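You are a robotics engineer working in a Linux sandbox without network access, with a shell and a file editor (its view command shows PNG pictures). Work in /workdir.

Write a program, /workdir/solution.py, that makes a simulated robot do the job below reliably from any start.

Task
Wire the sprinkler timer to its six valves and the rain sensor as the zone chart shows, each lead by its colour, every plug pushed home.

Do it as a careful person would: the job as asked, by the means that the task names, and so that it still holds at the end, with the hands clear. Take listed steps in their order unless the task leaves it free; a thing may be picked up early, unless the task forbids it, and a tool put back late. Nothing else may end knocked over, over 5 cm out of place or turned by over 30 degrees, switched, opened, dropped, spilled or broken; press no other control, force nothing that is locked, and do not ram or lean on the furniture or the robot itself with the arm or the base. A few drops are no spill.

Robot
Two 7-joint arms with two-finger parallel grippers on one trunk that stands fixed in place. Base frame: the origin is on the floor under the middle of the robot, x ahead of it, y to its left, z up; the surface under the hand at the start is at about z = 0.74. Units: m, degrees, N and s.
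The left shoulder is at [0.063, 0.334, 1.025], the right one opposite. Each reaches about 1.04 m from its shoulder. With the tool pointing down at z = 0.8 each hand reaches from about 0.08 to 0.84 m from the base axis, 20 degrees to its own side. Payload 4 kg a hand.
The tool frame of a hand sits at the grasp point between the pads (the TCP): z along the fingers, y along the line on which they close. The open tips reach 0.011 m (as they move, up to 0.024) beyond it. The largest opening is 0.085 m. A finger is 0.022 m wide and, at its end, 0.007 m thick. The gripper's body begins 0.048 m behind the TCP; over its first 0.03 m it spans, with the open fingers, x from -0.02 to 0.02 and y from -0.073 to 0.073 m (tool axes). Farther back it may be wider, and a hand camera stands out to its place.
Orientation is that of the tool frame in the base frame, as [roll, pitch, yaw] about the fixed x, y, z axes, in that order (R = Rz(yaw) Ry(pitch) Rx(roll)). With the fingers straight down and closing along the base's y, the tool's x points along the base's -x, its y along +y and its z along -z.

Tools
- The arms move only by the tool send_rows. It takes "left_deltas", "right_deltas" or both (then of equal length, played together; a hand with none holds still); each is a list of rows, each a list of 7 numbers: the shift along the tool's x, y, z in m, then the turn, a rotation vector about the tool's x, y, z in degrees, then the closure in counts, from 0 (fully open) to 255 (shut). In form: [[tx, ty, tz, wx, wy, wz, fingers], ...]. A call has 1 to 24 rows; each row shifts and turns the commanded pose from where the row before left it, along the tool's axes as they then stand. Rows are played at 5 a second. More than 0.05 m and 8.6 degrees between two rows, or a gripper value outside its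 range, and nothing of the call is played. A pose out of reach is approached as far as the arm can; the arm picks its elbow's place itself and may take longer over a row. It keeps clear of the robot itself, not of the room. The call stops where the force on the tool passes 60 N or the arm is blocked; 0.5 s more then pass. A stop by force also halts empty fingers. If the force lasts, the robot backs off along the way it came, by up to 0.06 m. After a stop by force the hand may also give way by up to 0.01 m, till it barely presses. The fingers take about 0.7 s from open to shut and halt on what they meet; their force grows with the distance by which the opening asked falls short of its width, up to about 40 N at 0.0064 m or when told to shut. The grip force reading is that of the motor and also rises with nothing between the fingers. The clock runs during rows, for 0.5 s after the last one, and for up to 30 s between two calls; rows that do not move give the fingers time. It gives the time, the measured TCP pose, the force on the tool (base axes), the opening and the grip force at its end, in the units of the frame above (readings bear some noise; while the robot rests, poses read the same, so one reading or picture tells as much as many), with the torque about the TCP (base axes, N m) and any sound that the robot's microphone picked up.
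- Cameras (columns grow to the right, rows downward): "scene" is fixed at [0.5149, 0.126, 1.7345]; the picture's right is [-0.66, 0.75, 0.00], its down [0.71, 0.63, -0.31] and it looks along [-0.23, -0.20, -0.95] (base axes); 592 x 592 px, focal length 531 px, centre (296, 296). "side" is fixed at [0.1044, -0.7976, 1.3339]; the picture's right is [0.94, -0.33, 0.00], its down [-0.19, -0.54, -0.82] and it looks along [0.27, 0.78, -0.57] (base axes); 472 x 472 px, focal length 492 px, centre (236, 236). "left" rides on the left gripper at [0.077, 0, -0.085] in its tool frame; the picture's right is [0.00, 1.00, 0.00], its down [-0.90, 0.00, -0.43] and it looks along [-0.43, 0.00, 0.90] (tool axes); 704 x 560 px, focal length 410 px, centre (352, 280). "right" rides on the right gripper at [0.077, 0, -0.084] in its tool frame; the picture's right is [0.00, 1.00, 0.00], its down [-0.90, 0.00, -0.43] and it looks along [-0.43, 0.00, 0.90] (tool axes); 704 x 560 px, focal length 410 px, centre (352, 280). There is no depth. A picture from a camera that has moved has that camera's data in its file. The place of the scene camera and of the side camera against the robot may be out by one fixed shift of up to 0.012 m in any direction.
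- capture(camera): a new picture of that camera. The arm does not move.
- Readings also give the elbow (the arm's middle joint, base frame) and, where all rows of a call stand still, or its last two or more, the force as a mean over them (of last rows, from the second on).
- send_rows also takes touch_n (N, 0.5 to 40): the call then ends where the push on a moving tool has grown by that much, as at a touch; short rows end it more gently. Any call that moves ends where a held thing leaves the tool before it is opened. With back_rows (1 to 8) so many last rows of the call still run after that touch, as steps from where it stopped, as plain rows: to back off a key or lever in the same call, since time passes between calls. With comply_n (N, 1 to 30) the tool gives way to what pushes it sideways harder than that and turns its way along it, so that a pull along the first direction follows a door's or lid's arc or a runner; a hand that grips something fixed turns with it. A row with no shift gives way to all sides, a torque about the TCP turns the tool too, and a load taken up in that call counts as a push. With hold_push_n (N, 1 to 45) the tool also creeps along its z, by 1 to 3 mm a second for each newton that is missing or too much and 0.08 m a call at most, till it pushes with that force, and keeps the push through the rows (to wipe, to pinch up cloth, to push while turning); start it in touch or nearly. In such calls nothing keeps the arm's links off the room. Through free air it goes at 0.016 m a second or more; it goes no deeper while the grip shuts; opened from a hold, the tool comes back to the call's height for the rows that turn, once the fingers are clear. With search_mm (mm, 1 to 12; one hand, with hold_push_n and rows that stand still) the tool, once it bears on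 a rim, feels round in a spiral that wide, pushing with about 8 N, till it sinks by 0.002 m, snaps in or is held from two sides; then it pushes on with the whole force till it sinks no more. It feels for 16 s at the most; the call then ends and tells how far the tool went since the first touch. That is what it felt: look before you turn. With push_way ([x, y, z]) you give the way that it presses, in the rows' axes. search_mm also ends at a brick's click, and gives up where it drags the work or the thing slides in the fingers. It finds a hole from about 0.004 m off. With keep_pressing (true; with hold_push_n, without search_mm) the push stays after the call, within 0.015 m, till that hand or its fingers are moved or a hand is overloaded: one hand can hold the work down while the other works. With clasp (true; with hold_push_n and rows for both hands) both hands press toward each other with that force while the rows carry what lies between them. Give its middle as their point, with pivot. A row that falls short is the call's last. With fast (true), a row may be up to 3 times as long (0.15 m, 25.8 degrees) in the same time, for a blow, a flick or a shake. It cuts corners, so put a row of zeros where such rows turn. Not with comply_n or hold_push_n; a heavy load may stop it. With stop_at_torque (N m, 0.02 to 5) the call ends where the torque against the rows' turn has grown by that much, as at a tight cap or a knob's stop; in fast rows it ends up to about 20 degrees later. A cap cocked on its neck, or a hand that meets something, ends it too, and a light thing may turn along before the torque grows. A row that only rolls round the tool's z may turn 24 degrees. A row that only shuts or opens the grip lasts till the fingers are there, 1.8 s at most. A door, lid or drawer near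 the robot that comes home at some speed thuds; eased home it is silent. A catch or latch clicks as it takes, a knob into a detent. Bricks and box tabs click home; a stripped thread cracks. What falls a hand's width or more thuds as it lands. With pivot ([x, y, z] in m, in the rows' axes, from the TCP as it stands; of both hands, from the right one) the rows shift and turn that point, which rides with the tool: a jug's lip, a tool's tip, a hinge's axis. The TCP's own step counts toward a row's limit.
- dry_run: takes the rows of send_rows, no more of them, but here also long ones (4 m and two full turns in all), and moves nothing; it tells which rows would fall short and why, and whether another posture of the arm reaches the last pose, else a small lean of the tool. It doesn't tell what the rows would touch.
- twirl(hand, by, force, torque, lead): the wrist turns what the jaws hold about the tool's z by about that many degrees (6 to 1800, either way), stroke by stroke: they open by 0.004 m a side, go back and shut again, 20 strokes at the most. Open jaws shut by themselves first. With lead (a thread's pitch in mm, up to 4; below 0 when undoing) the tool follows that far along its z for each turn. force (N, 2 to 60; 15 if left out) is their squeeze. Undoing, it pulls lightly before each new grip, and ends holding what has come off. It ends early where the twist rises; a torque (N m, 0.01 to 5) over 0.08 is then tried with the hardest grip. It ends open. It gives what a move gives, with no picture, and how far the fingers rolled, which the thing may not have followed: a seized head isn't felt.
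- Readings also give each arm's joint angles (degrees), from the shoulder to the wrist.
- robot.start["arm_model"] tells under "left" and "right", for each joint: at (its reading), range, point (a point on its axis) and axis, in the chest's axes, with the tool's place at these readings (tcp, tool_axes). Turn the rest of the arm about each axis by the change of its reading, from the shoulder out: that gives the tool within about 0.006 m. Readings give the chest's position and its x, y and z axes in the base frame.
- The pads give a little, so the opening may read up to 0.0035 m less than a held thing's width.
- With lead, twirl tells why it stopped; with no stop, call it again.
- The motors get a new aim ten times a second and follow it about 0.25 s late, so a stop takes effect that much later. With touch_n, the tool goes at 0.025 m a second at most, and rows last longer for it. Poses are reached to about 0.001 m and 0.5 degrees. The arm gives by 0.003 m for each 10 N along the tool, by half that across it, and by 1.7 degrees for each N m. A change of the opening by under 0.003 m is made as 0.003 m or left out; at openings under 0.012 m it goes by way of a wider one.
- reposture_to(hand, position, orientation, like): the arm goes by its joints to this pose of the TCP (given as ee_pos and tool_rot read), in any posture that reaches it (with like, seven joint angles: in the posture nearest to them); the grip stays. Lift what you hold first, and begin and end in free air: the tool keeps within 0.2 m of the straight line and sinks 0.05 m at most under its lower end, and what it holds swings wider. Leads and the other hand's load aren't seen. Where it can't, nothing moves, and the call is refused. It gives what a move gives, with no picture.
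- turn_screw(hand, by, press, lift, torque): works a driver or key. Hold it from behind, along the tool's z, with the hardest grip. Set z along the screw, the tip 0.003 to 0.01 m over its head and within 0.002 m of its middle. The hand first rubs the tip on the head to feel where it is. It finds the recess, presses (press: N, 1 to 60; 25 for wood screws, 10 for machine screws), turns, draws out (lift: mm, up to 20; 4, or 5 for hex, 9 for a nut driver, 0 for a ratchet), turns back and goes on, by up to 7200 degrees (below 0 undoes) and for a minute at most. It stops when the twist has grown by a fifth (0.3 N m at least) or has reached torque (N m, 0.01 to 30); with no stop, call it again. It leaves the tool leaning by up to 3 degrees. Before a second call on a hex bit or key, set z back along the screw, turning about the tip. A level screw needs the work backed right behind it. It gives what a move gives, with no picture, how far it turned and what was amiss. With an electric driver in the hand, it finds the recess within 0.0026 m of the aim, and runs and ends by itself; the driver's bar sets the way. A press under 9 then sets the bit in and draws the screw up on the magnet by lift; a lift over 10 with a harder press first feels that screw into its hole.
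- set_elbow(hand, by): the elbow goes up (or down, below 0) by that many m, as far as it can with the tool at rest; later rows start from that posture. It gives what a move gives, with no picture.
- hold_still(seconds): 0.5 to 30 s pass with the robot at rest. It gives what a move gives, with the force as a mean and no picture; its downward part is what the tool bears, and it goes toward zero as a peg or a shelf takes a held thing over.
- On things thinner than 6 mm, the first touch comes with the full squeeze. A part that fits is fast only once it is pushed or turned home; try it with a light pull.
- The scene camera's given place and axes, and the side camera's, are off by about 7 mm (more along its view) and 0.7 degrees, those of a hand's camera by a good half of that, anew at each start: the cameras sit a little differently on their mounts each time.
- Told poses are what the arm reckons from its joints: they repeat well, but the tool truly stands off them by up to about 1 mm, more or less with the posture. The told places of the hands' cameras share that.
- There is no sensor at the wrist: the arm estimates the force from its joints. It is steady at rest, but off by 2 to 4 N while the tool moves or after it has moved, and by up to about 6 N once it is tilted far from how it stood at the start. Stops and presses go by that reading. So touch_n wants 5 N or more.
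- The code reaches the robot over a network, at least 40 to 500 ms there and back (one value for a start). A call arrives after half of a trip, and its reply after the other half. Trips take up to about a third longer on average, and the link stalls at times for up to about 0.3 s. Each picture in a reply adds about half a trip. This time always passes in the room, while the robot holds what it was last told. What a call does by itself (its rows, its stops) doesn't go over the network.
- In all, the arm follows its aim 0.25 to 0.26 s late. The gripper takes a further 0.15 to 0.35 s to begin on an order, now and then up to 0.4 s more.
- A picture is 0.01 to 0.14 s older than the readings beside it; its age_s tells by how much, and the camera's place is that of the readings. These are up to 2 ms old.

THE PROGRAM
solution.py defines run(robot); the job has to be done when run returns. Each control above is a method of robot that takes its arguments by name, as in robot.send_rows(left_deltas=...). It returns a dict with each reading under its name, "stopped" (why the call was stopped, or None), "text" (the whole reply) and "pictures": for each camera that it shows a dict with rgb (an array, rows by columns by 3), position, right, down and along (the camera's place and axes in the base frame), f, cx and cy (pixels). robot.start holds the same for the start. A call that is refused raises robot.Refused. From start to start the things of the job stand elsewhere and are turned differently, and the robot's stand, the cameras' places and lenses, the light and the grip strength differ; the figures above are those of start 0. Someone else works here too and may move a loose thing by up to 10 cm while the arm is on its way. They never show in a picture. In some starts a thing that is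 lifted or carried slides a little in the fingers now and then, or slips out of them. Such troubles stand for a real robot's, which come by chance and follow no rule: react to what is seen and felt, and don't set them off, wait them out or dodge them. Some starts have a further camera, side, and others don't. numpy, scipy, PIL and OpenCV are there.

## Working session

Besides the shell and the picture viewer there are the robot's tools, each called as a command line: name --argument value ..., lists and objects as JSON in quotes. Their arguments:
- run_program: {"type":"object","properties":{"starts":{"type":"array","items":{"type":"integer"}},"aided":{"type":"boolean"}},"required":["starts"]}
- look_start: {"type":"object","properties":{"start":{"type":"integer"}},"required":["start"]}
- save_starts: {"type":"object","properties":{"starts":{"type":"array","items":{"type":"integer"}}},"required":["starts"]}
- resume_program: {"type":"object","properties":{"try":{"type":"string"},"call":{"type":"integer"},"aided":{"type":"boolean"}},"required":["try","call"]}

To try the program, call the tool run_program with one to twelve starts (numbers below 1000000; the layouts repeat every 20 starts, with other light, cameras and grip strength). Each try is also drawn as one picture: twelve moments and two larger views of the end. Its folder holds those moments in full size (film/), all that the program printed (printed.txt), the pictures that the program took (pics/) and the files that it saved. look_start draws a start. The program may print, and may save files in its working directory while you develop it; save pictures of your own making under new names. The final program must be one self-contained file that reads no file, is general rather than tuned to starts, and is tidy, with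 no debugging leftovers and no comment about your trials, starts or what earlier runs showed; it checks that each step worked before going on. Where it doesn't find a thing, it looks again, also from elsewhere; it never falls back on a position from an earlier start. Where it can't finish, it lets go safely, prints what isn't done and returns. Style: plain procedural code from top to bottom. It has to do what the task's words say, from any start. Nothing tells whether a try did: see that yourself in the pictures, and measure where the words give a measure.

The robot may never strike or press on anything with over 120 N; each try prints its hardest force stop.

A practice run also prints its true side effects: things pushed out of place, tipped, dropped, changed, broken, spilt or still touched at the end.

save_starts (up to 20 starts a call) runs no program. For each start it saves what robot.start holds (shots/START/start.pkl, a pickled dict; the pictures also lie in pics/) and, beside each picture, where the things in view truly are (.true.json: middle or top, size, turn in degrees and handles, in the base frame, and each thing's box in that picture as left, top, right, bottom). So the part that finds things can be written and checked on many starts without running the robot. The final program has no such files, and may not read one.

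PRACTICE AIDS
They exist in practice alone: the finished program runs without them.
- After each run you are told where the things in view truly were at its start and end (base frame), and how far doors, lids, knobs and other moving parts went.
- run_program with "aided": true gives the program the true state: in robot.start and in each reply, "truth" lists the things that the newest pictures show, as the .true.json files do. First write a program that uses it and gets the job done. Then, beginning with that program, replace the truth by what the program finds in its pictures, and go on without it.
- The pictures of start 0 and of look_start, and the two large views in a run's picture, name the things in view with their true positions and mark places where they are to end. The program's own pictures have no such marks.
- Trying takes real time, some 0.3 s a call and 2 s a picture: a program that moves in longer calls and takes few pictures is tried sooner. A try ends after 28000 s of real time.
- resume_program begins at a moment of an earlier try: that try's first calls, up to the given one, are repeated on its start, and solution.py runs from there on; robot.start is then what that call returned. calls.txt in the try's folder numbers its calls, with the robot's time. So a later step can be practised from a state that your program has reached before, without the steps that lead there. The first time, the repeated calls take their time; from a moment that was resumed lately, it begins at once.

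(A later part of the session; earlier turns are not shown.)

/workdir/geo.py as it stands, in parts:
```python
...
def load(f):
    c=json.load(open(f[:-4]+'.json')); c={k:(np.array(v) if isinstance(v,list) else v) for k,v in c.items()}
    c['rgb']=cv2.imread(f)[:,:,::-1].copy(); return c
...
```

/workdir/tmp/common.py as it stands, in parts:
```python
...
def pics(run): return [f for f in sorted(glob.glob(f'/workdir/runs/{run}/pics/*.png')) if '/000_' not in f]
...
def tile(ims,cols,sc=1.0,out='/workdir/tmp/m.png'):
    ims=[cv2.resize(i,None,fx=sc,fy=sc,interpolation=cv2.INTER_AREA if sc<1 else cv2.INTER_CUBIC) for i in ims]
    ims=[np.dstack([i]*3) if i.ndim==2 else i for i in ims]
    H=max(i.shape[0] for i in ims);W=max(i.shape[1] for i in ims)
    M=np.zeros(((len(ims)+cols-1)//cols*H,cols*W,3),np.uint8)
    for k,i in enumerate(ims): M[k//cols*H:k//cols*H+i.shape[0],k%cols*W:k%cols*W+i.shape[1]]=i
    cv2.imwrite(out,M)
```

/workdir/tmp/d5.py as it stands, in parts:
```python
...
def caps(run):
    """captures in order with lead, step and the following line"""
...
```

```bash
cd /workdir; sed -n '/==== LEAD white/,/==== LEAD red/p' runs/023_start116/printed.txt | cut -c1-230 | head -150; ls runs/023_start116 runs/023_start116/pics | tail -60
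```

```text
==== LEAD white
-- pick
  #484 853.6 send r [0.4093, 0.0779, 1.0293] [180, 0, -4] F [1.1, 0.9, -0.8] w 0.0269 q [38, 34, -23, 65, 13, 83, -62] 
  #485 857.9 repo r [0.42, -0.3601, 1.0804] [180, 0, 0] F [0.4, 1.9, -0.7] w 0.0269 q [-8, 7, -4, 92, 1, 80, 4] 
  #486 860.4 repo l [0.4634, 0.3737, 0.9996] [180, 0, 90] F [-0.8, 0.8, 1.6] w 0.0262 q [-7, 16, -1, 97, 0, 68, -84] 
  #487 861.3 send l [0.4635, 0.3738, 0.9995] [180, 0, 90] F [-0.9, 0.6, 1.8] w 0.0262 q [-7, 16, -1, 97, 0, 68, -84] 
  #488 capture left
PLUGS [(np.float64(0.957728525817917), array([0.4346, 0.2948, 0.7555]), array([-0., -1.,  0.])), (np.float64(0.9223866345444889), array([0.4696, 0.2948, 0.7555]), array([-0., -1.,  0.]))]
MEET 0.0 20 [0.526  0.3153 0.895 ]
  #489 864.2 send l [0.5054, 0.2807, 0.8941] [180, 0, 90] F [-2.6, 2.0, 2.1] w 0.0262 q [5, 28, -2, 100, 1, 52, -98] 
  #490 870.8 repo r [0.51, 0.0697, 1.047] [180, -55, 20] F [1.7, -0.8, -1.0] w 0.0269 q [53, 19, -3, 110, 87, 30, -109] 
  #491 capture left
  #492 872.9 send l [0.4335, 0.2805, 0.8445] [-180, 0, 90] F [-0.7, 1.6, 0.6] w 0.0262 q [6, 26, -2, 116, 1, 38, -98] 
  #493 capture left
NEAR (np.float64(0.9681307322304393), array([0.4356, 0.2948, 0.7555]), array([-0., -1.,  0.])) STEREO 0.9552 [0. 2. 4.]
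  #494 874.7 send l [0.4359, 0.2808, 0.7919] [-180, 0, 90] F [-2.1, 0.3, 2.0] w 0.0262 q [7, 33, -1, 118, 1, 29, -98] 
  #495 876.4 send l [0.4356, 0.2811, 0.7738] [180, 0, 90] F [0.7, 1.2, 2.5] w 0.0262 q [7, 35, -1, 120, 1, 25, -98] 
  #496 877.7 send l [0.4355, 0.2812, 0.7738] [180, 0, 90] F [0.7, 1.2, 2.8] w 0.0128 q [7, 35, -1, 120, 1, 25, -98] 
  #497 880.2 send l [0.4366, 0.301, 0.8988] [180, 0, 90] F [-5.2, 0.4, -0.4] w 0.0128 q [3, 20, -2, 112, 1, 47, -95] 
  #498 capture left

-- first_handover
  #499 885.9 send l [0.5304, 0.3369, 0.8867] [-90, -35, -160] F [-3.1, -0.8, 1.9] w 0.0128 q [-38, 67, 2, 98, -72, 96, -139] 
  #500 888.5 send r [0.4632, 0.2931, 1.0312] [180, -55, 20] F [2.0, -0.1, 0.5] w 0.0269 q [68, 42, -8, 74, 70, 50, -94] 
  #501 890.3 send r [0.4644, 0.2931, 0.9406] [180, -56, 20] F [1.7, -1.9, -0.8] w 0.0515 q [72, 48, -2, 80, 79, 44, -110] 
  #502 892.6 send r [0.511, 0.3099, 0.9078] [-180, -55, 20] F [1.6, -1.8, -0.9] w 0.0515 q [68, 54, -2, 73, 79, 40, -108] 
  #503 894.2 send r [0.51, 0.31, 0.9078] [-180, -55, 20] F [-0.2, -1.8, -0.1] w 0.0128 q [68, 54, -2, 73, 79, 40, -108] 
  #504 895.6 send l [0.5304, 0.3364, 0.8864] [-90, -35, -160] F [-3.1, -1.4, 2.2] w 0.0269 q [-38, 67, 1, 98, -72, 96, -139] 
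  #505 897.9 send l [0.4928, 0.4393, 0.8864] [-90, -35, -160] F [-1.8, -0.3, 2.5] w 0.0269 q [-50, 69, 1, 88, -62, 103, -145] 
  #506 capture right

-- catch
  #507 902.6 send l [0.4308, 0.4021, 0.9449] [158, 90, 88] F [-1.5, -0.7, 2.9] w 0.0848 q [-69, 61, -22, 104, -48, 85, -25] 
  #508 906.1 send r [0.5097, 0.3101, 1.0326] [-180, -54, 20] F [-0.2, 0.5, -3.4] w 0.0128 q [65, 46, -9, 65, 66, 48, -86] 
  #509 capture left
  #510 912.0 send r [0.5094, 0.3096, 1.0551] [180, -55, 20] F [-0.3, 0.5, -2.3] w 0.0128 q [64, 44, -11, 63, 66, 51, -84] 
  #511 917.5 send r [0.5084, 0.3098, 1.0782] [-180, -55, 20] F [3.5, -1.4, -1.2] w 0.0128 q [64, 43, -11, 61, 65, 52, -81] 
  #512 920.6 send r [0.5087, 0.3098, 1.089] [-180, -55, 20] F [1.0, -2.0, -1.8] w 0.0128 q [64, 43, -12, 60, 64, 53, -79] 
  #513 923.9 send r [0.5094, 0.309, 1.1869] [-180, -55, 20] F [1.6, -0.2, -2.5] w 0.0128 q [64, 42, -15, 44, 57, 64, -64] 
  #514 capture left
DANGLE 0.9593 [0.4665 0.2916 0.879 ] [-4.  0. -5.]
  #515 926.7 send l [0.4444, 0.352, 0.8639] [72, 90, 2] F [-3.5, -0.1, 3.9] w 0.0848 q [-64, 73, -23, 106, -50, 75, -16] 
  #516 928.8 send l [0.4656, 0.2965, 0.8644] [-68, 90, -138] F [-3.5, -0.4, 4.6] w 0.0848 q [-60, 74, -26, 110, -56, 68, -12] 
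  #517 930.9 send l [0.4655, 0.2968, 0.8645] [-73, 90, -143] F [-3.4, -0.5, 4.8] w 0.0128 q [-60, 74, -26, 110, -56, 68, -12] 
  #518 capture left

-- plug_port
  #519 934.1 send l [0.4633, 0.2936, 1.0052] [-179, 49, 111] F [-3.3, -2.8, -16.5] w 0.0128 q [-47, 22, -23, 112, -46, 64, -57] 
  #520 939.2 send l [0.4021, 0.0535, 1.0173] [179, 49, 75] F [-0.9, 8.1, -10.2] w 0.0128 q [-18, 26, -35, 106, -41, 60, -65] 
  #520 939.2 send r [0.5078, -0.036, 1.0622] [180, -12, -15] F [-0.2, 2.0, -0.2] w 0.0128 q [26, 27, -22, 71, 21, 78, -64] 
  #521 capture right
FOLLOW 0.2827 [-64.5892 -85.5296   0.      26.1   ]
  #522 941.5 send l [0.4004, 0.0478, 1.0127] [180, 50, 75] F [1.4, 8.7, -10.2] w 0.0128 q [-18, 27, -35, 106, -42, 59, -65] 
  #522 941.5 send r [0.515, 0.005, 1.0611] [-180, -20, -15] F [1.4, -1.1, -2.0] w 0.0128 q [34, 29, -19, 70, 28, 75, -71] 
  #523 capture right
FOLLOW 0.2197 [-64.3972 -88.6927   0.      25.7   ]
  #524 944.5 send l [0.3996, 0.0484, 1.012] [-180, 50, 76] F [1.3, 9.4, -10.2] w 0.0128 q [-18, 27, -35, 106, -41, 60, -65] 
  #524 944.5 send r [0.4939, -0.0738, 1.0622] [-180, -20, -15] F [1.0, 0.7, -0.2] w 0.0128 q [27, 19, -19, 85, 25, 68, -67] 
  #525 capture right
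FOLLOW 0.2333 [-63.1039 -80.8069   0.      25.2   ]
FAILED plug_port
-- plug_port
  #526 946.7 send l [0.3997, 0.048, 1.0123] [180, 50, 75] F [0.4, 8.5, -11.1] w 0.0128 q [-18, 27, -35, 106, -42, 59, -65] 
  #526 946.7 send r [0.5076, -0.0358, 1.0622] [-180, -12, -15] F [0.2, 0.1, -1.7] w 0.0128 q [27, 27, -20, 70, 20, 78, -63] 
  #527 capture right
FOLLOW 0.2895 [-64.5892 -85.5296   0.      26.1   ]
  #528 949.0 send l [0.3998, 0.0481, 1.0128] [180, 50, 75] F [0.3, 8.4, -11.4] w 0.0128 q [-18, 27, -35, 106, -42, 59, -65] 
  #528 949.0 send r [0.5149, 0.0045, 1.062] [180, -20, -15] F [-1.0, -0.5, -1.9] w 0.0128 q [36, 29, -18, 70, 28, 75, -71] 
  #529 capture right
FOLLOW 0.22 [-64.8626 -88.8757   0.      25.7   ]
  #530 951.9 send l [0.3998, 0.048, 1.0127] [180, 50, 75] F [-0.3, 6.7, -10.9] w 0.0128 q [-18, 27, -35, 106, -41, 59, -65] 
  #530 951.9 send r [0.4948, -0.074, 1.0615] [180, -20, -15] F [0.2, -0.2, -1.5] w 0.0128 q [26, 20, -20, 85, 26, 68, -67] 
  #531 capture right
FOLLOW 0.2311 [-63.5946 -81.3517   0.      25.3   ]
FAILED plug_port
-- pick
  #532 958.0 send l [0.47, 0.2923, 0.8696] [-11, 89, -81] F [-1.5, -1.2, 4.4] w 0.0128 q [-61, 75, -30, 110, -54, 66, -15] 
  #532 958.0 send r [0.5086, 0.3085, 1.189] [-179, -55, 20] F [0.7, 0.5, -1.1] w 0.0128 q [62, 42, -18, 44, 60, 65, -64] 
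  #533 959.5 send l [0.47, 0.2924, 0.8697] [-10, 89, -80] F [-1.5, -1.1, 4.5] w 0.0512 q [-61, 75, -30, 110, -54, 66, -15] 
  #534 962.0 send l [0.4321, 0.3962, 0.8679] [-12, 89, -82] F [-1.3, -1.2, 4.0] w 0.0512 q [-70, 73, -24, 100, -44, 80, -22] 
  #535 964.5 send l [0.4323, 0.3961, 1.0306] [-12, 89, -82] F [-2.1, -0.1, 1.3] w 0.0512 q [-73, 52, -30, 106, -50, 88, -34] 
   REFUSED reposture_to it found no way there; nothing moved {'hand': 'left', 'position': array([0.42, 0.36, 1.08]), 'like': array([-5.  ,  7.01,  0.  , 92.71, -0.  , 80.29,  4.99]), 'orientation': array([180.,   0.,   0.])}
   REFUSED reposture_to it found no way there; nothing moved {'hand': 'left', 'position': array([0.42, 0.36, 1.08]), 'like': array([-26.36,   8.38, -25.  ,  92.05,   3.58,  80.37,   0.99]), 'orientation': array([180.,   0.,   0.])
   REFUSED reposture_to it found no way there; nothing moved {'hand': 'left', 'position': array([0.42, 0.36, 1.08]), 'like': array([16.74,  6.88, 25.  , 93.41, -2.94, 80.36,  8.59]), 'orientation': array([180.,   0.,   0.])}
   REFUSED reposture_to it found no way there; nothing moved {'hand': 'left', 'position': array([0.42, 0.36, 1.08]), 'like': array([-45.88,  11.8 , -50.  ,  91.49,   9.12,  80.98,  -4.97]), 'orientation': array([180.,   0.,   0.])
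   REFUSED reposture_to it found no way there; nothing moved {'hand': 'left', 'position': array([0.42, 0.36, 1.08]), 'like': array([37.63,  8.25, 50.  , 93.97, -6.39, 80.77, 13.1 ]), 'orientation': array([180.,   0.,   0.])}
  #536 967.4 send r [0.5006, 0.3097, 1.1885] [-180, -42, 20] F [0.3, -0.6, -1.6] w 0.0128 q [66, 57, -22, 2, 50, 90, -39] ['right hand out of reach, approached as far as the arm can: row 4 (row 4: joint 4 at its end (1 is at the s
  #537 977.2 send r [0.4879, 0.3102, 0.965] [-180, -19, 20] F [1.2, 0.9, 0.0] w 0.0128 q [58, 67, -28, 14, 39, 87, -44] 
  #538 980.9 send r [0.4838, 0.3095, 0.8953] [-180, -12, 20] F [-0.3, 3.5, -1.9] w 0.0128 q [59, 76, -23, 2, 30, 92, -39] ['right hand out of reach, approached as far as the arm can: row 8 (row 8: joint 4 at its end (1 is at the s
  #539 982.2 send r [0.483, 0.3098, 0.8946] [-180, -12, 20] F [0.3, 0.0, -1.8] w 0.0269 q [59, 76, -22, 3, 30, 92, -39] ['heard: thud']
  #540 984.6 send r [0.4726, 0.3039, 0.9391] [-180, -12, 20] F [0.2, 0.9, 0.5] w 0.0269 q [60, 72, -16, 2, 24, 96, -39] ['right hand out of reach, approached as far as the arm can: row 4 (row 4: joint 4 at its end (1 is at the sho
  #541 986.0 send r [0.4717, 0.3022, 0.9561] [-179, -13, 20] F [1.1, 0.5, -0.9] w 0.0269 q [60, 71, -16, 2, 24, 97, -39] ['right hand out of reach, approached as far as the arm can: row 3 (row 3: joint 4 at its end (1 is at the sh
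  #542 990.8 repo r [0.4199, -0.3599, 1.0802] [180, 0, 0] F [-0.1, 2.4, -1.0] w 0.0269 q [-5, 7, 0, 93, 0, 80, 5] 
  #543 994.6 repo l [0.4636, 0.3738, 1.0] [180, 0, 90] F [-1.1, 0.1, 0.8] w 0.0512 q [-8, 16, -1, 97, 0, 67, -84] 
  #544 995.9 send l [0.4639, 0.3737, 1.0002] [180, 0, 90] F [-1.2, 0.0, 0.9] w 0.0262 q [-8, 16, -2, 97, 0, 67, -84] 
  #545 capture left
PLUGS [(np.float64(0.7531622020700519), array([0.4276, 0.2898, 0.7555]), array([0.9205, 0.3907, 0.    ])), (np.float64(0.7091216448247994), array([0.3636, 0.2828, 0.7555]), array([ 0.5  , -0.866,  0.   ]))]
MEET 0.0 25 [0.482  0.3152 0.895 ]
  #546 998.8 send l [0.4303, 0.3063, 0.8935] [-180, 0, 120] F [-1.0, 0.4, 0.6] w 0.0262 q [6, 20, 3, 114, -1, 47, -122] 
  #547 1005.6 repo r [0.4663, 0.0681, 1.0468] [-180, -55, 25] F [0.1, -0.9, -1.3] w 0.0269 q [56, 14, -3, 117, 92, 28, -113] 
  #548 capture left
  #549 1007.7 send l [0.3706, 0.2692, 0.8435] [-180, 0, 120] F [-0.1, 1.4, 0.2] w 0.0262 q [13, 21, 2, 127, -1, 33, -130] 
  #550 capture left
NEAR (np.float64(0.7773090237092907), array([0.3626, 0.2848, 0.7555]), array([ 0.5446, -0.8387,  0.    ])) STEREO 0.874 [ 0. -1. -2.]
  #551 1009.4 send l [0.3703, 0.2741, 0.7923] [180, 0, 123] F [-0.7, 1.2, 1.0] w 0.0262 q [12, 28, 2, 130, -4, 21, -129] 
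  #552 1011.5 send l [0.3708, 0.2726, 0.7737] [-180, 0, 123] F [-0.9, 1.3, 1.9] w 0.0262 q [12, 32, 2, 131, -4, 18, -129] 
  #553 1012.8 send l [0.3707, 0.2728, 0.7745] [-180, 0, 123] F [-0.2, 0.7, 2.8] w 0.0131 q [12, 32, 2, 131, -4, 18, -129] 
  #554 1015.3 send l [0.3599, 0.2894, 0.8998] [-180, 0, 123] F [-1.8, 2.0, -1.9] w 0.0131 q [12, 12, 6, 125, -2, 44, -129] 
  #555 capture left

-- first_handover
  #556 1020.5 send l [0.4845, 0.3366, 0.8864] [-90, -35, -155] F [-2.2, -2.4, 1.4] w 0.0128 q [-43, 66, 3, 110, -72, 94, -128] 
  #557 1023.2 send r [0.4219, 0.2874, 1.0314] [180, -55, 25] F [2.4, -1.4, 0.0] w 0.0269 q [70, 38, -10, 82, 75, 47, -99] 
  #558 1024.8 send r [0.4223, 0.2872, 0.9414] [-180, -55, 25] F [1.1, 0.2, -0.9] w 0.0515 q [72, 44, -5, 88, 85, 42, -116] 
  #559 1027.4 send r [0.4672, 0.3084, 0.9069] [180, -55, 26] F [0.4, -0.1, 1.5] w 0.0515 q [69, 51, -4, 81, 87, 39, -115] 
  #560 1029.1 send r [0.4695, 0.3047, 0.9072] [179, -55, 25] F [1.8, -5.4, 0.7] w 0.0134 q [69, 51, -4, 81, 86, 39, -114] 
  #561 1030.4 send l [0.4844, 0.3364, 0.8868] [-90, -35, -155] F [-1.4, -1.2, 1.5] w 0.0269 q [-42, 65, 3, 110, -72, 94, -129] 
  #562 1032.7 send l [0.4372, 0.4364, 0.8863] [-90, -35, -155] F [-0.6, -1.5, 3.1] w 0.0269 q [-54, 67, 6, 100, -60, 102, -134] 
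  #563 capture right

-- catch
  #564 1037.5 send l [0.3804, 0.3924, 0.9441] [-99, 90, -164] F [-1.0, 1.4, 2.5] w 0.0851 q [-74, 59, -18, 116, -49, 82, -15] 
  #565 1041.0 send r [0.4669, 0.3079, 1.0325] [-180, -55, 25] F [1.7, -0.1, -3.3] w 0.0131 q [66, 41, -10, 74, 72, 46, -91] 
  #566 capture left
  #567 1046.8 send r [0.4661, 0.3079, 1.055] [-180, -55, 25] F [1.4, -0.2, -1.1] w 0.0131 q [65, 40, -12, 72, 69, 48, -88] 
  #568 1052.3 send r [0.4657, 0.3072, 1.0789] [-180, -55, 25] F [0.6, -1.4, -2.2] w 0.0131 q [65, 39, -13, 70, 67, 49, -84] 
  #569 1055.4 send r [0.4652, 0.3072, 1.0889] [-180, -55, 25] F [0.6, -1.7, -2.4] w 0.0128 q [65, 39, -13, 68, 66, 50, -82] 
  #570 1058.7 send r [0.4657, 0.3078, 1.1871] [180, -55, 25] F [0.0, -1.2, -1.8] w 0.0128 q [64, 37, -17, 54, 59, 60, -66] 
  #571 capture left
DANGLE 0.6042 [0.3967 0.2732 0.892 ] [-35.   0.   8.]
FAILED catch
-- catch
  #572 1060.2 send l [0.3802, 0.3914, 0.9452] [81, 90, 16] F [-1.2, 1.3, 2.0] w 0.0851 q [-74, 59, -18, 116, -48, 82, -16] 
  #573 1064.1 send r [0.4651, 0.3088, 1.0323] [-180, -55, 25] F [0.7, 0.3, -2.0] w 0.0128 q [66, 41, -10, 74, 71, 46, -91] 
  #574 capture left
  #575 1069.9 send r [0.4649, 0.3084, 1.0543] [-180, -55, 25] F [1.0, -1.4, -1.3] w 0.0128 q [66, 40, -11, 72, 69, 47, -88] 
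  #576 1075.4 send r [0.4642, 0.3076, 1.0786] [-180, -55, 25] F [2.6, -0.4, -1.9] w 0.0128 q [65, 39, -12, 70, 66, 49, -84] 
  #577 1078.5 send r [0.4643, 0.3082, 1.0892] [-180, -55, 25] F [1.5, -0.1, -2.5] w 0.0128 q [65, 39, -13, 68, 66, 50, -82] 
  #578 1081.8 send r [0.4655, 0.3074, 1.1867] [-180, -55, 25] F [2.1, -1.8, -0.7] w 0.0128 q [64, 36, -16, 55, 58, 60, -66] 
  #579 capture left
DANGLE 0.6015 [0.3967 0.2732 0.893 ] [-35.   0.   9.]
FAILED catch
-- pick
  #580 1084.0 send l [0.3799, 0.3923, 1.0309] [-128, 90, 167] F [-2.9, -1.8, 2.1] w 0.0851 q [-76, 46, -21, 117, -51, 89, -24] 
   REFUSED reposture_to it found no way there; nothing moved {'hand': 'left', 'position': array([0.42, 0.36, 1.08]), 'like': array([-5.  ,  7.01,  0.  , 92.71, -0.  , 80.29,  4.99]), 'orientation': array([180.,   0.,   0.])}
   REFUSED reposture_to it found no way there; nothing moved {'hand': 'left', 'position': array([0.42, 0.36, 1.08]), 'like': array([-26.36,   8.38, -25.  ,  92.05,   3.58,  80.37,   0.99]), 'orientation': array([180.,   0.,   0.])
   REFUSED reposture_to it found no way there; nothing moved {'hand': 'left', 'position': array([0.42, 0.36, 1.08]), 'like': array([16.74,  6.88, 25.  , 93.41, -2.94, 80.36,  8.59]), 'orientation': array([180.,   0.,   0.])}
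   REFUSED reposture_to it found no way there; nothing moved {'hand': 'left', 'position': array([0.42, 0.36, 1.08]), 'like': array([-45.88,  11.8 , -50.  ,  91.49,   9.12,  80.98,  -4.97]), 'orientation': array([180.,   0.,   0.])
   REFUSED reposture_to it found no way there; nothing moved {'hand': 'left', 'position': array([0.42, 0.36, 1.08]), 'like': array([37.63,  8.25, 50.  , 93.97, -6.39, 80.77, 13.1 ]), 'orientation': array([180.,   0.,   0.])}
  #581 1087.4 send r [0.469, 0.3086, 1.1863] [180, -37, 25] F [0.9, 0.0, -2.5] w 0.0128 q [66, 55, -22, 4, 45, 92, -35] ['right hand out of reach, approached as far as the arm can: row 5 (row 5: joint 4 at its end (1 is at the sho
694_left.json
694_left.png
697_left.json
697_left.png
699_left.json
699_left.png
709_left.json
709_left.png
712_left.json
712_left.png
714_left.json
714_left.png
719_left.json
719_left.png
727_right.json
727_right.png
730_left.json
730_left.png
736_left.json
736_left.png
740_left.json
740_left.png
743_right.json
743_right.png
761_right.json
761_right.png
795_right.json
795_right.png
798_right.json
798_right.png
817_right.json
817_right.png
836_left.json
836_left.png
839_left.json
839_left.png
841_left.json
841_left.png
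846_left.json
846_left.png
854_right.json
854_right.png
857_left.json
857_left.png
862_left.json
862_left.png
866_left.json
866_left.png
870_right.json
870_right.png
886_right.json
886_right.png
932_right.json
932_right.png
936_right.json
936_right.png
953_right.json
953_right.png
987_right.json
987_right.png
```

```bash
cd /workdir; cat tmp/common.py tmp/sumry.sh tmp/mkstate.py tmp/v.py tmp/d5.py; ls runs keep
```

```text
import pickle,time,glob,json,sys,os
for f in sorted(glob.glob('/workdir/src/p[0-9]*.py'))+['/workdir/src/dbg.py']: exec(open(f).read())
def loadv(f):
    c=json.load(open(f[:-4]+'.json')); c['rgb']=cv2.imread(f)[:,:,::-1].copy()
    v=as_view(c,os.path.basename(f)[4:-4]); v['file']=f; return v
def pics(run): return [f for f in sorted(glob.glob(f'/workdir/runs/{run}/pics/*.png')) if '/000_' not in f]
def bgr(v): return v['rgb'][:,:,::-1].astype(np.uint8).copy()
def reset(k=0):
    state['mount']={h:np.zeros(6) for h in HANDS+('scene','side')}
    state['start']=pickle.load(open(f'/workdir/shots/{k%20}/start.pkl','rb'))
def tile(ims,cols,sc=1.0,out='/workdir/tmp/m.png'):
    ims=[cv2.resize(i,None,fx=sc,fy=sc,interpolation=cv2.INTER_AREA if sc<1 else cv2.INTER_CUBIC) for i in ims]
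    ims=[np.dstack([i]*3) if i.ndim==2 else i for i in ims]
    H=max(i.shape[0] for i in ims);W=max(i.shape[1] for i in ims)
    M=np.zeros(((len(ims)+cols-1)//cols*H,cols*W,3),np.uint8)
    for k,i in enumerate(ims): M[k//cols*H:k//cols*H+i.shape[0],k%cols*W:k%cols*W+i.shape[1]]=i
    cv2.imwrite(out,M)
#!/bin/bash
for d in "$@"; do echo "== $d"; grep -E "LEAD|SEAT|RIM|FAILED|DANGLE|REFUSED|stopped|CHART|Trace|Error|Not done|pop|thud" $d/printed.txt | awk '/LEAD/{printf "\n%-7s", $3; next} /^RIM/{printf " rim %.1f", $2; next} /^DANGLE/{printf " dang %.2f", $2; next} /^SEAT/{printf " %s:%.1f", substr($2,1,1), $NF; next} {printf "\n   %s\n", substr($0,1,220)} END{print ""}'; done
exec(open('/workdir/tmp/common.py').read())
run=sys.argv[1]; s=int(run.split('start')[1])
reset(0); st=pickle.load(open(f'/workdir/shots/{s}/start.pkl','rb')); st.pop('pictures'); state['start']=st
vs=[loadv(f) for f in pics(run)[:7]]
b=find_board(vs[0]); print(fit_board(vs,b),state['board']); read_caps(vs); state['face']=(vs[2],state['board']['left'])
pickle.dump(state,open(f'/workdir/tmp/st_{s}.pkl','wb'))
exec(open('/workdir/tmp/common.py').read())
run,hand=sys.argv[1:3]; y0,y1,x0,x1,cols=map(int,sys.argv[3:8]); sc=float(sys.argv[8])
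fs=[f for f in pics(run) if hand in f]
if len(sys.argv)>9: fs=eval('fs['+sys.argv[9]+']')
print([os.path.basename(f) for f in fs])
tile([cv2.imread(f)[y0:y1,x0:x1] for f in fs],cols,sc)
exec(open('/workdir/tmp/common.py').read())
import re
def caps(run):
    """captures in order with lead, step and the following line"""
    out=[];lead=step=None
    L=open(f'/workdir/runs/{run}/printed.txt').read().split('\n')
    fs=pics(run); k=0
    for i,l in enumerate(L):
        if l.startswith('==== LEAD'): lead=l.split()[2]
        if l.startswith('-- '): step=l.split()[1]
        if re.match(r'  #\d+ capture',l):
            out.append((lead,step,int(l.split()[0][1:]),fs[k] if k<len(fs) else None)); k+=1
    return out
if __name__=='__main__':
    ims=[]
    for run,lead in (('017_start103','white'),('017_start101','orange'),('017_start102','orange'),('017_start101','yellow')):
        c=[x for x in caps(run) if x[0]==lead and x[1]=='plug_valve']; print(c[:2])
        a=cv2.imread(c[0][3]); b=cv2.imread(c[1][3])
        ims+=[cv2.resize(a[100:400,150:550],None,fx=2,fy=2),cv2.resize(b[160:460,150:550],None,fx=2,fy=2)]
    tile(ims,4,0.6)
keep:
016_start22
016_start38
016_start45
016_start47
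017_start101
017_start102
017_start103
017_start104
021_start105
021_start106
021_start107
021_start108
023_start109
023_start116
solution_021.py
solution_023.py

runs:
002_start0
003_start0
004_start0
005_start0
006_start0
007_start0
008_start0
009_start0
009_start10
009_start17
009_start9
010_start0
010_start10
011_start0
011_start16
011_start9
012_start0
012_start11
012_start16
012_start9
013_start22
013_start36
013_start38
013_start39
014_start38
015_start38
016_start22
016_start38
016_start45
016_start47
017_start101
017_start102
017_start103
017_start104
019_start101
020_start101
021_start105
021_start106
021_start107
021_start108
022_start102
022_start103
022_start105
022_start106
022_start107
022_start108
023_start109
023_start110
023_start111
023_start112
023_start113
023_start114
023_start115
023_start116
023_start117
023_start118
023_start119
023_start120
```

```bash
cd /workdir; cat > tmp/d9.py <<'E'
exec(open('/workdir/tmp/d5.py').read().split("if __name__")[0])
c=[x for x in caps('023_start116') if x[0]=='white'][:9]
print(c)
tile([cv2.imread(x[3]) for x in c],3,0.8)
E
python tmp/d9.py; ls runs/023_start116 runs/023_start116/film
```

```text
[('white', 'pick', 488, '/workdir/runs/023_start116/pics/502_right.png'), ('white', 'pick', 491, '/workdir/runs/023_start116/pics/520_right.png'), ('white', 'pick', 493, '/workdir/runs/023_start116/pics/540_left.png'), ('white', 'pick', 498, '/workdir/runs/023_start116/pics/543_left.png'), ('white', 'first_handover', 506, '/workdir/runs/023_start116/pics/545_left.png'), ('white', 'catch', 509, '/workdir/runs/023_start116/pics/550_left.png'), ('white', 'catch', 514, '/workdir/runs/023_start116/pics/559_right.png'), ('white', 'catch', 518, '/workdir/runs/023_start116/pics/562_left.png'), ('white', 'plug_port', 521, '/workdir/runs/023_start116/pics/567_left.png')]
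runs/023_start116:
calls.txt
film
film.png
pics
printed.txt
solution.py

runs/023_start116/film:
00_0s.png
01_63s.png
02_116s.png
03_162s.png
04_252s.png
05_392s.png
06_610s.png
07_804s.png
08_995s.png
09_1172s.png
10_1445s.png
11_1736s.png
```

View /workdir/tmp/m.png

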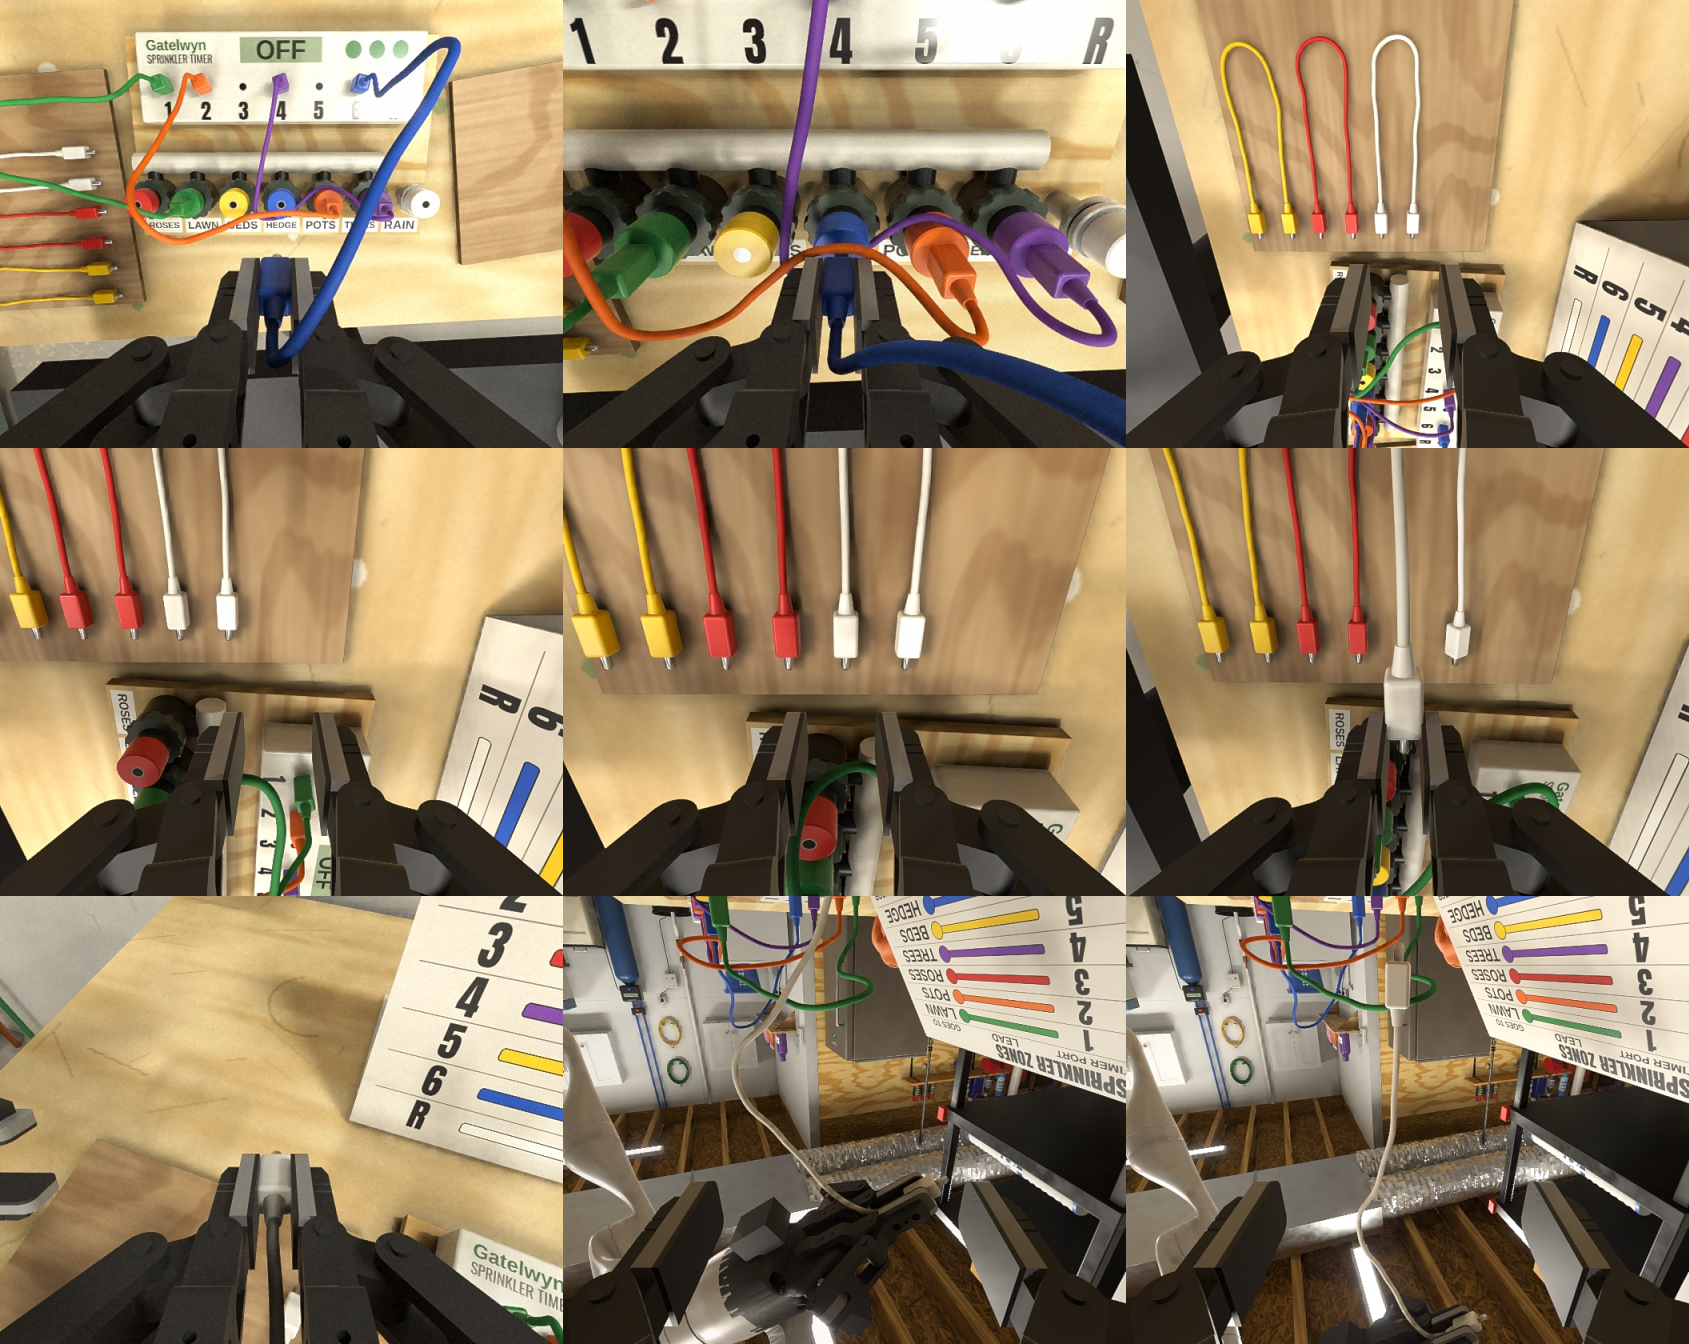

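```bash
cd /workdir; cat > tmp/d9.py <<'E'
exec(open('/workdir/tmp/common.py').read())
fs=[f for f in pics('023_start116') if 567<=int(os.path.basename(f)[:3])<=600][:6]
print(fs)
tile([cv2.imread(x) for x in fs],3,0.85)
E
python tmp/d9.py
```

```text
['/workdir/runs/023_start116/pics/567_left.png', '/workdir/runs/023_start116/pics/571_left.png', '/workdir/runs/023_start116/pics/574_right.png', '/workdir/runs/023_start116/pics/577_right.png', '/workdir/runs/023_start116/pics/579_right.png', '/workdir/runs/023_start116/pics/581_right.png']
```

View /workdir/tmp/m.png

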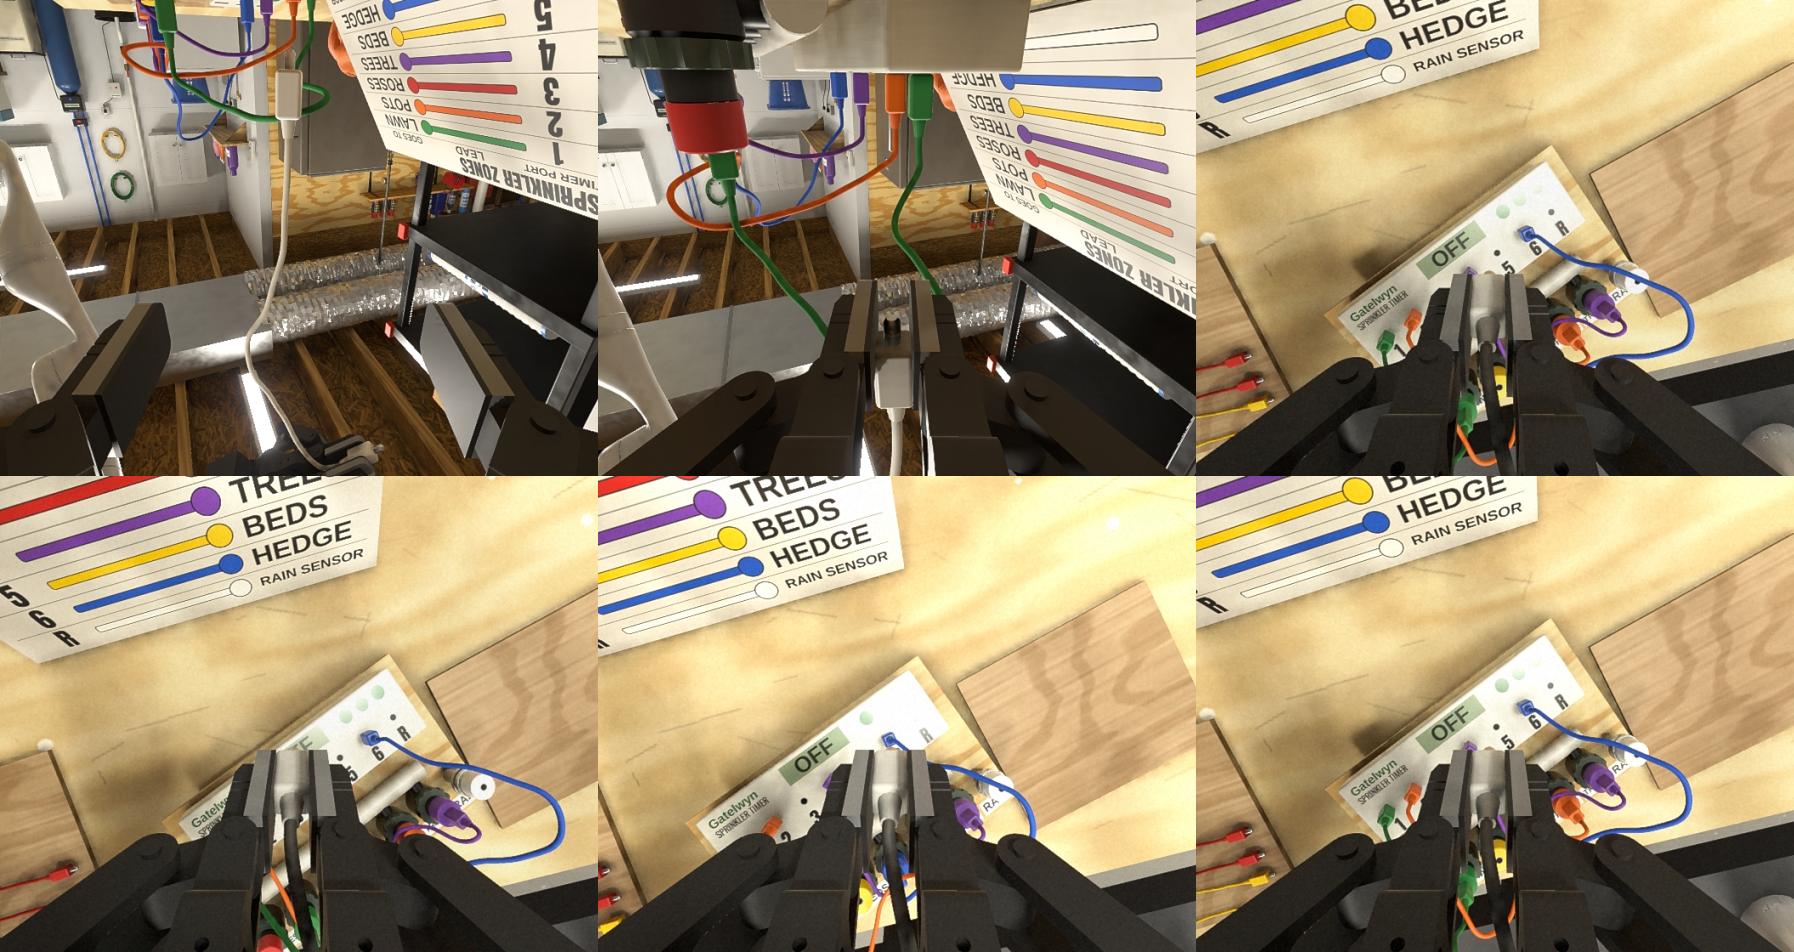

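```bash
cd /workdir; ls shots | head -50 | tr '\n' ' '; ls shots/0 shots/0/pics; python - <<'E'
import json,glob
f=glob.glob('/workdir/shots/0/pics/*scene*.true.json')[0]
d=json.load(open(f)); 
for t in (d if isinstance(d,list) else d.get('things',d)): print(str(t)[:260])
E
grep -h "^BOARD" runs/023_start1*/printed.txt runs/021_start1*/printed.txt | cut -c1-70; grep -h MEET runs/023_start1{10,11,12,13}/printed.txt
```

```text
0 1 10 101 102 103 104 11 12 13 14 15 16 17 18 19 2 3 4 5 6 7 8 9 shots/0:
pics
start.pkl

shots/0/pics:
000_left.json
000_left.png
000_left.true.json
000_right.json
000_right.png
000_right.true.json
000_scene.json
000_scene.png
000_scene.true.json
000_side.json
000_side.png
000_side.true.json
{'name': 'orange lead', 'centre': [0.365, -0.431, 0.752], 'corners': [[0.382, -0.503, 0.751], [0.379, -0.349, 0.755], [0.343, -0.351, 0.755], [0.356, -0.502, 0.751]], 'top_z': 0.756, 'box': [112, 199, 177, 251]}
{'name': 'orange plug', 'centre': [0.342, -0.331, 0.755], 'size': [0.013, 0.013, 0.044], 'yaw': -159.0, 'tilt': 90, 'foot_top_z': [0.749, 0.762], 'box': [176, 237, 193, 251]}
{'name': 'orange plug', 'centre': [0.378, -0.33, 0.755], 'size': [0.013, 0.013, 0.044], 'yaw': -51.0, 'tilt': 90, 'foot_top_z': [0.749, 0.762], 'box': [163, 250, 181, 265]}
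{'name': 'yellow lead', 'centre': [0.319, 0.238, 0.752], 'corners': [[0.337, 0.158, 0.755], [0.33, 0.303, 0.751], [0.304, 0.305, 0.751], [0.301, 0.158, 0.755]], 'top_z': 0.756, 'box': [377, 394, 453, 463]}
{'name': 'yellow plug', 'centre': [0.301, 0.138, 0.755], 'size': [0.013, 0.013, 0.044], 'yaw': -106.0, 'tilt': 90, 'foot_top_z': [0.749, 0.762], 'box': [371, 378, 390, 395]}
{'name': 'yellow plug', 'centre': [0.337, 0.138, 0.755], 'size': [0.013, 0.013, 0.044], 'yaw': -66.0, 'tilt': 90, 'foot_top_z': [0.749, 0.762], 'box': [358, 393, 378, 410]}
{'name': 'red lead', 'centre': [0.387, 0.239, 0.752], 'corners': [[0.405, 0.158, 0.755], [0.403, 0.307, 0.751], [0.371, 0.306, 0.751], [0.369, 0.158, 0.755]], 'top_z': 0.756, 'box': [352, 422, 431, 498]}
{'name': 'red plug', 'centre': [0.369, 0.138, 0.755], 'size': [0.013, 0.013, 0.044], 'yaw': -49.0, 'tilt': 90, 'foot_top_z': [0.749, 0.762], 'box': [347, 406, 367, 424]}
{'name': 'red plug', 'centre': [0.405, 0.138, 0.755], 'size': [0.013, 0.013, 0.044], 'yaw': -82.0, 'tilt': 90, 'foot_top_z': [0.749, 0.762], 'box': [334, 421, 354, 439]}
{'name': 'white lead', 'centre': [0.454, 0.239, 0.752], 'corners': [[0.473, 0.158, 0.755], [0.467, 0.311, 0.751], [0.442, 0.31, 0.751], [0.437, 0.158, 0.755]], 'top_z': 0.756, 'box': [327, 452, 407, 530]}
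{'name': 'white plug', 'centre': [0.437, 0.138, 0.755], 'size': [0.013, 0.013, 0.044], 'yaw': -72.0, 'tilt': 90, 'foot_top_z': [0.749, 0.762], 'box': [322, 435, 342, 453]}
{'name': 'white plug', 'centre': [0.473, 0.139, 0.755], 'size': [0.013, 0.013, 0.044], 'yaw': -30.0, 'tilt': 90, 'foot_top_z': [0.749, 0.762], 'box': [309, 451, 329, 469]}
{'name': 'green lead', 'centre': [0.433, -0.427, 0.752], 'corners': [[0.451, -0.488, 0.751], [0.447, -0.346, 0.755], [0.411, -0.348, 0.755], [0.423, -0.493, 0.751]], 'top_z': 0.756, 'box': [91, 223, 153, 276]}
{'name': 'green plug', 'centre': [0.41, -0.328, 0.755], 'size': [0.013, 0.013, 0.044], 'yaw': -74.0, 'tilt': 90, 'foot_top_z': [0.749, 0.762], 'box': [152, 262, 170, 276]}
{'name': 'green plug', 'centre': [0.446, -0.326, 0.755], 'size': [0.013, 0.013, 0.044], 'yaw': 5.0, 'tilt': 90, 'foot_top_z': [0.749, 0.762], 'box': [139, 275, 157, 290]}
{'name': 'blue lead', 'centre': [0.523, 0.239, 0.752], 'corners': [[0.541, 0.158, 0.755], [0.538, 0.307, 0.751], [0.513, 0.307, 0.751], [0.505, 0.158, 0.755]], 'top_z': 0.756, 'box': [301, 482, 379, 562]}
BOARD {'left': array([ 0.3558, -0.1343,  0.7401, -6.8555]), 'right': a
BOARD {'left': array([ 0.4387, -0.073 ,  0.7401,  0.3909]), 'right': a
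BOARD {'left': array([ 0.4785, -0.0343,  0.7398, -3.5867]), 'right': a
BOARD {'left': array([0.3962, 0.0177, 0.7404, 4.6627]), 'right': array
BOARD {'left': array([ 0.383 , -0.1424,  0.7398,  1.5612]), 'right': a
BOARD {'left': array([ 0.4527, -0.0351,  0.7397,  6.4209]), 'right': a
BOARD {'left': array([ 0.4023, -0.1389,  0.7395, -4.8507]), 'right': a
BOARD {'left': array([ 0.4636,  0.0738,  0.74  , -3.4338]), 'right': a
BOARD {'left': array([ 0.3667, -0.0362,  0.74  , -0.8647]), 'right': a
BOARD {'left': array([0.3622, 0.0053, 0.7396, 4.3068]), 'right': array
BOARD {'left': array([ 0.3993, -0.1491,  0.7403, -0.7999]), 'right': a
BOARD {'left': array([ 0.4171, -0.0921,  0.7399,  0.4131]), 'right': a
BOARD {'left': array([ 0.4587, -0.1468,  0.7389,  5.2175]), 'right': a
BOARD {'left': array([ 0.3913, -0.0358,  0.7428, -0.4998]), 'right': a
BOARD {'left': array([ 0.4317, -0.034 ,  0.7356,  6.2773]), 'right': a
BOARD {'left': array([ 0.4579, -0.0008,  0.7427,  2.8864]), 'right': a
MEET 0.0 20 [ 0.5448 -0.3438  0.895 ]
MEET 0.0 30 [ 0.4713 -0.3443  0.895 ]
MEET 0.4 30 [ 0.4426 -0.3301  0.895 ]
MEET 0.0 -5 [0.5805 0.1408 0.895 ]
MEET 0.0 -5 [0.5105 0.1398 0.895 ]
MEET 0.0 0 [0.4437 0.148  0.895 ]
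MEET 0.3 5 [0.4121 0.1611 0.895 ]
MEET 0.0 15 [ 0.6203 -0.2834  0.895 ]
MEET 0.0 10 [ 0.5524 -0.2753  0.895 ]
MEET 0.0 20 [ 0.4827 -0.2844  0.895 ]
MEET 0.0 0 [0.6425 0.1957 0.895 ]
MEET 0.0 0 [0.5725 0.1947 0.895 ]
MEET 0.0 5 [0.5043 0.2029 0.895 ]
MEET 0.0 10 [0.4326 0.2111 0.895 ]
MEET 0.0 5 [ 0.5757 -0.2301  0.895 ]
MEET 0.0 10 [ 0.507  -0.2363  0.895 ]
MEET 0.0 15 [ 0.4379 -0.2424  0.895 ]
MEET 0.0 10 [0.5913 0.2661 0.895 ]
MEET 0.0 15 [0.5222 0.2692 0.895 ]
MEET 0.0 20 [0.4526 0.2762 0.895 ]
MEET 0.5 20 [0.4418 0.2719 0.895 ]
MEET 0.0 35 [ 0.5012 -0.4139  0.895 ]
MEET 0.2 40 [ 0.444  -0.4094  0.895 ]
MEET 0.7 40 [ 0.4481 -0.3986  0.895 ]
MEET 0.0 -10 [0.5391 0.0852 0.895 ]
MEET 0.0 -10 [0.4691 0.0832 0.895 ]
MEET 0.0 -10 [0.4011 0.0822 0.895 ]
MEET 0.2 -10 [0.3665 0.0872 0.895 ]
```

```bash
cd /workdir; cat > tmp/lay.py <<'E'
exec(open('/workdir/tmp/common.py').read())
L={}
for s in range(20):
    ts=[]
    for f in glob.glob(f'/workdir/shots/{s}/pics/*.true.json'):
        d=json.load(open(f)); ts+= d if isinstance(d,list) else d['things']
    u={(t['name'],tuple(t['centre'])):t for t in ts}
    if s==0: print(sorted({k[0] for k in u}))
    L[s]=list(u.values())
    pl={}
    for t in u.values():
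        if t['name'].endswith(' plug'): pl.setdefault(t['name'].split()[0],[]).append(t['centre'])
    oth=[(t['name'],t['centre'],t.get('yaw')) for t in u.values() if not t['name'].endswith(('plug','lead')) and any(w in t['name'] for w in ('chart','board'))]
    print(s,oth,{k:np.round(np.mean(v,0)[:2],2).tolist() for k,v in pl.items()})
pickle.dump(L,open('/workdir/tmp/lay.pkl','wb'))
E
python tmp/lay.py | cut -c1-420
```

```text
['blue lead', 'green lead', 'green plug', 'orange lead', 'orange plug', 'red lead', 'red plug', 'white lead', 'white plug', 'yellow lead', 'yellow plug']
0 [] {'orange': [0.36, -0.33], 'yellow': [0.32, 0.14], 'red': [0.39, 0.14], 'white': [0.45, 0.14], 'green': [0.43, -0.33]}
1 [] {'orange': [0.29, -0.34], 'yellow': [0.28, 0.15], 'red': [0.34, 0.15], 'white': [0.41, 0.14], 'green': [0.36, -0.34]}
2 [] {'orange': [0.3, -0.39], 'yellow': [0.27, 0.09], 'red': [0.34, 0.09], 'white': [0.41, 0.1], 'green': [0.37, -0.38]}
3 [] {'orange': [0.31, -0.38], 'yellow': [0.25, 0.1], 'red': [0.32, 0.1], 'white': [0.39, 0.1], 'green': [0.38, -0.38]}
4 [] {'orange': [0.3, -0.24], 'yellow': [0.27, 0.25], 'red': [0.34, 0.25], 'white': [0.41, 0.24], 'green': [0.36, -0.23]}
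5 [] {'orange': [0.35, -0.38], 'yellow': [0.3, 0.09], 'red': [0.37, 0.09], 'white': [0.44, 0.08], 'green': [0.42, -0.38]}
6 [] {'orange': [0.31, -0.29], 'yellow': [0.27, 0.2], 'red': [0.34, 0.2], 'white': [0.4, 0.2], 'green': [0.38, -0.29]}
7 [] {'orange': [0.35, -0.28], 'yellow': [0.32, 0.2], 'red': [0.39, 0.2], 'white': [0.45, 0.2], 'green': [0.42, -0.28]}
8 [] {'orange': [0.35, -0.23], 'yellow': [0.32, 0.25], 'red': [0.38, 0.25], 'white': [0.45, 0.24], 'green': [0.42, -0.23]}
9 [] {'orange': [0.3, -0.38], 'yellow': [0.26, 0.1], 'red': [0.33, 0.1], 'white': [0.39, 0.1], 'green': [0.37, -0.37]}
10 [] {'orange': [0.34, -0.3], 'yellow': [0.3, 0.15], 'red': [0.37, 0.15], 'white': [0.44, 0.15], 'green': [0.4, -0.31]}
11 [] {'orange': [0.41, -0.26], 'yellow': [0.36, 0.2], 'red': [0.43, 0.2], 'white': [0.5, 0.2], 'green': [0.48, -0.27]}
12 [] {'orange': [0.36, -0.23], 'yellow': [0.31, 0.26], 'red': [0.38, 0.26], 'white': [0.45, 0.26], 'green': [0.43, -0.23]}
13 [] {'orange': [0.3, -0.37], 'yellow': [0.26, 0.09], 'red': [0.33, 0.09], 'white': [0.39, 0.1], 'green': [0.37, -0.37]}
14 [] {'orange': [0.36, -0.29], 'yellow': [0.32, 0.2], 'red': [0.39, 0.2], 'white': [0.45, 0.2], 'green': [0.43, -0.29]}
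15 [] {'orange': [0.29, -0.37], 'yellow': [0.27, 0.11], 'red': [0.34, 0.11], 'white': [0.41, 0.1], 'green': [0.36, -0.37]}
16 [] {'orange': [0.35, -0.17], 'yellow': [0.32, 0.3], 'red': [0.39, 0.3], 'white': [0.45, 0.3], 'green': [0.42, -0.16]}
17 [] {'orange': [0.3, -0.27], 'yellow': [0.27, 0.21], 'red': [0.34, 0.2], 'white': [0.4, 0.2], 'green': [0.37, -0.27]}
18 [] {'orange': [0.29, -0.22], 'yellow': [0.26, 0.24], 'red': [0.32, 0.24], 'white': [0.39, 0.24], 'green': [0.36, -0.22]}
19 [] {'orange': [0.28, -0.38], 'yellow': [0.26, 0.1], 'red': [0.32, 0.1], 'white': [0.39, 0.1], 'green': [0.35, -0.38]}
```

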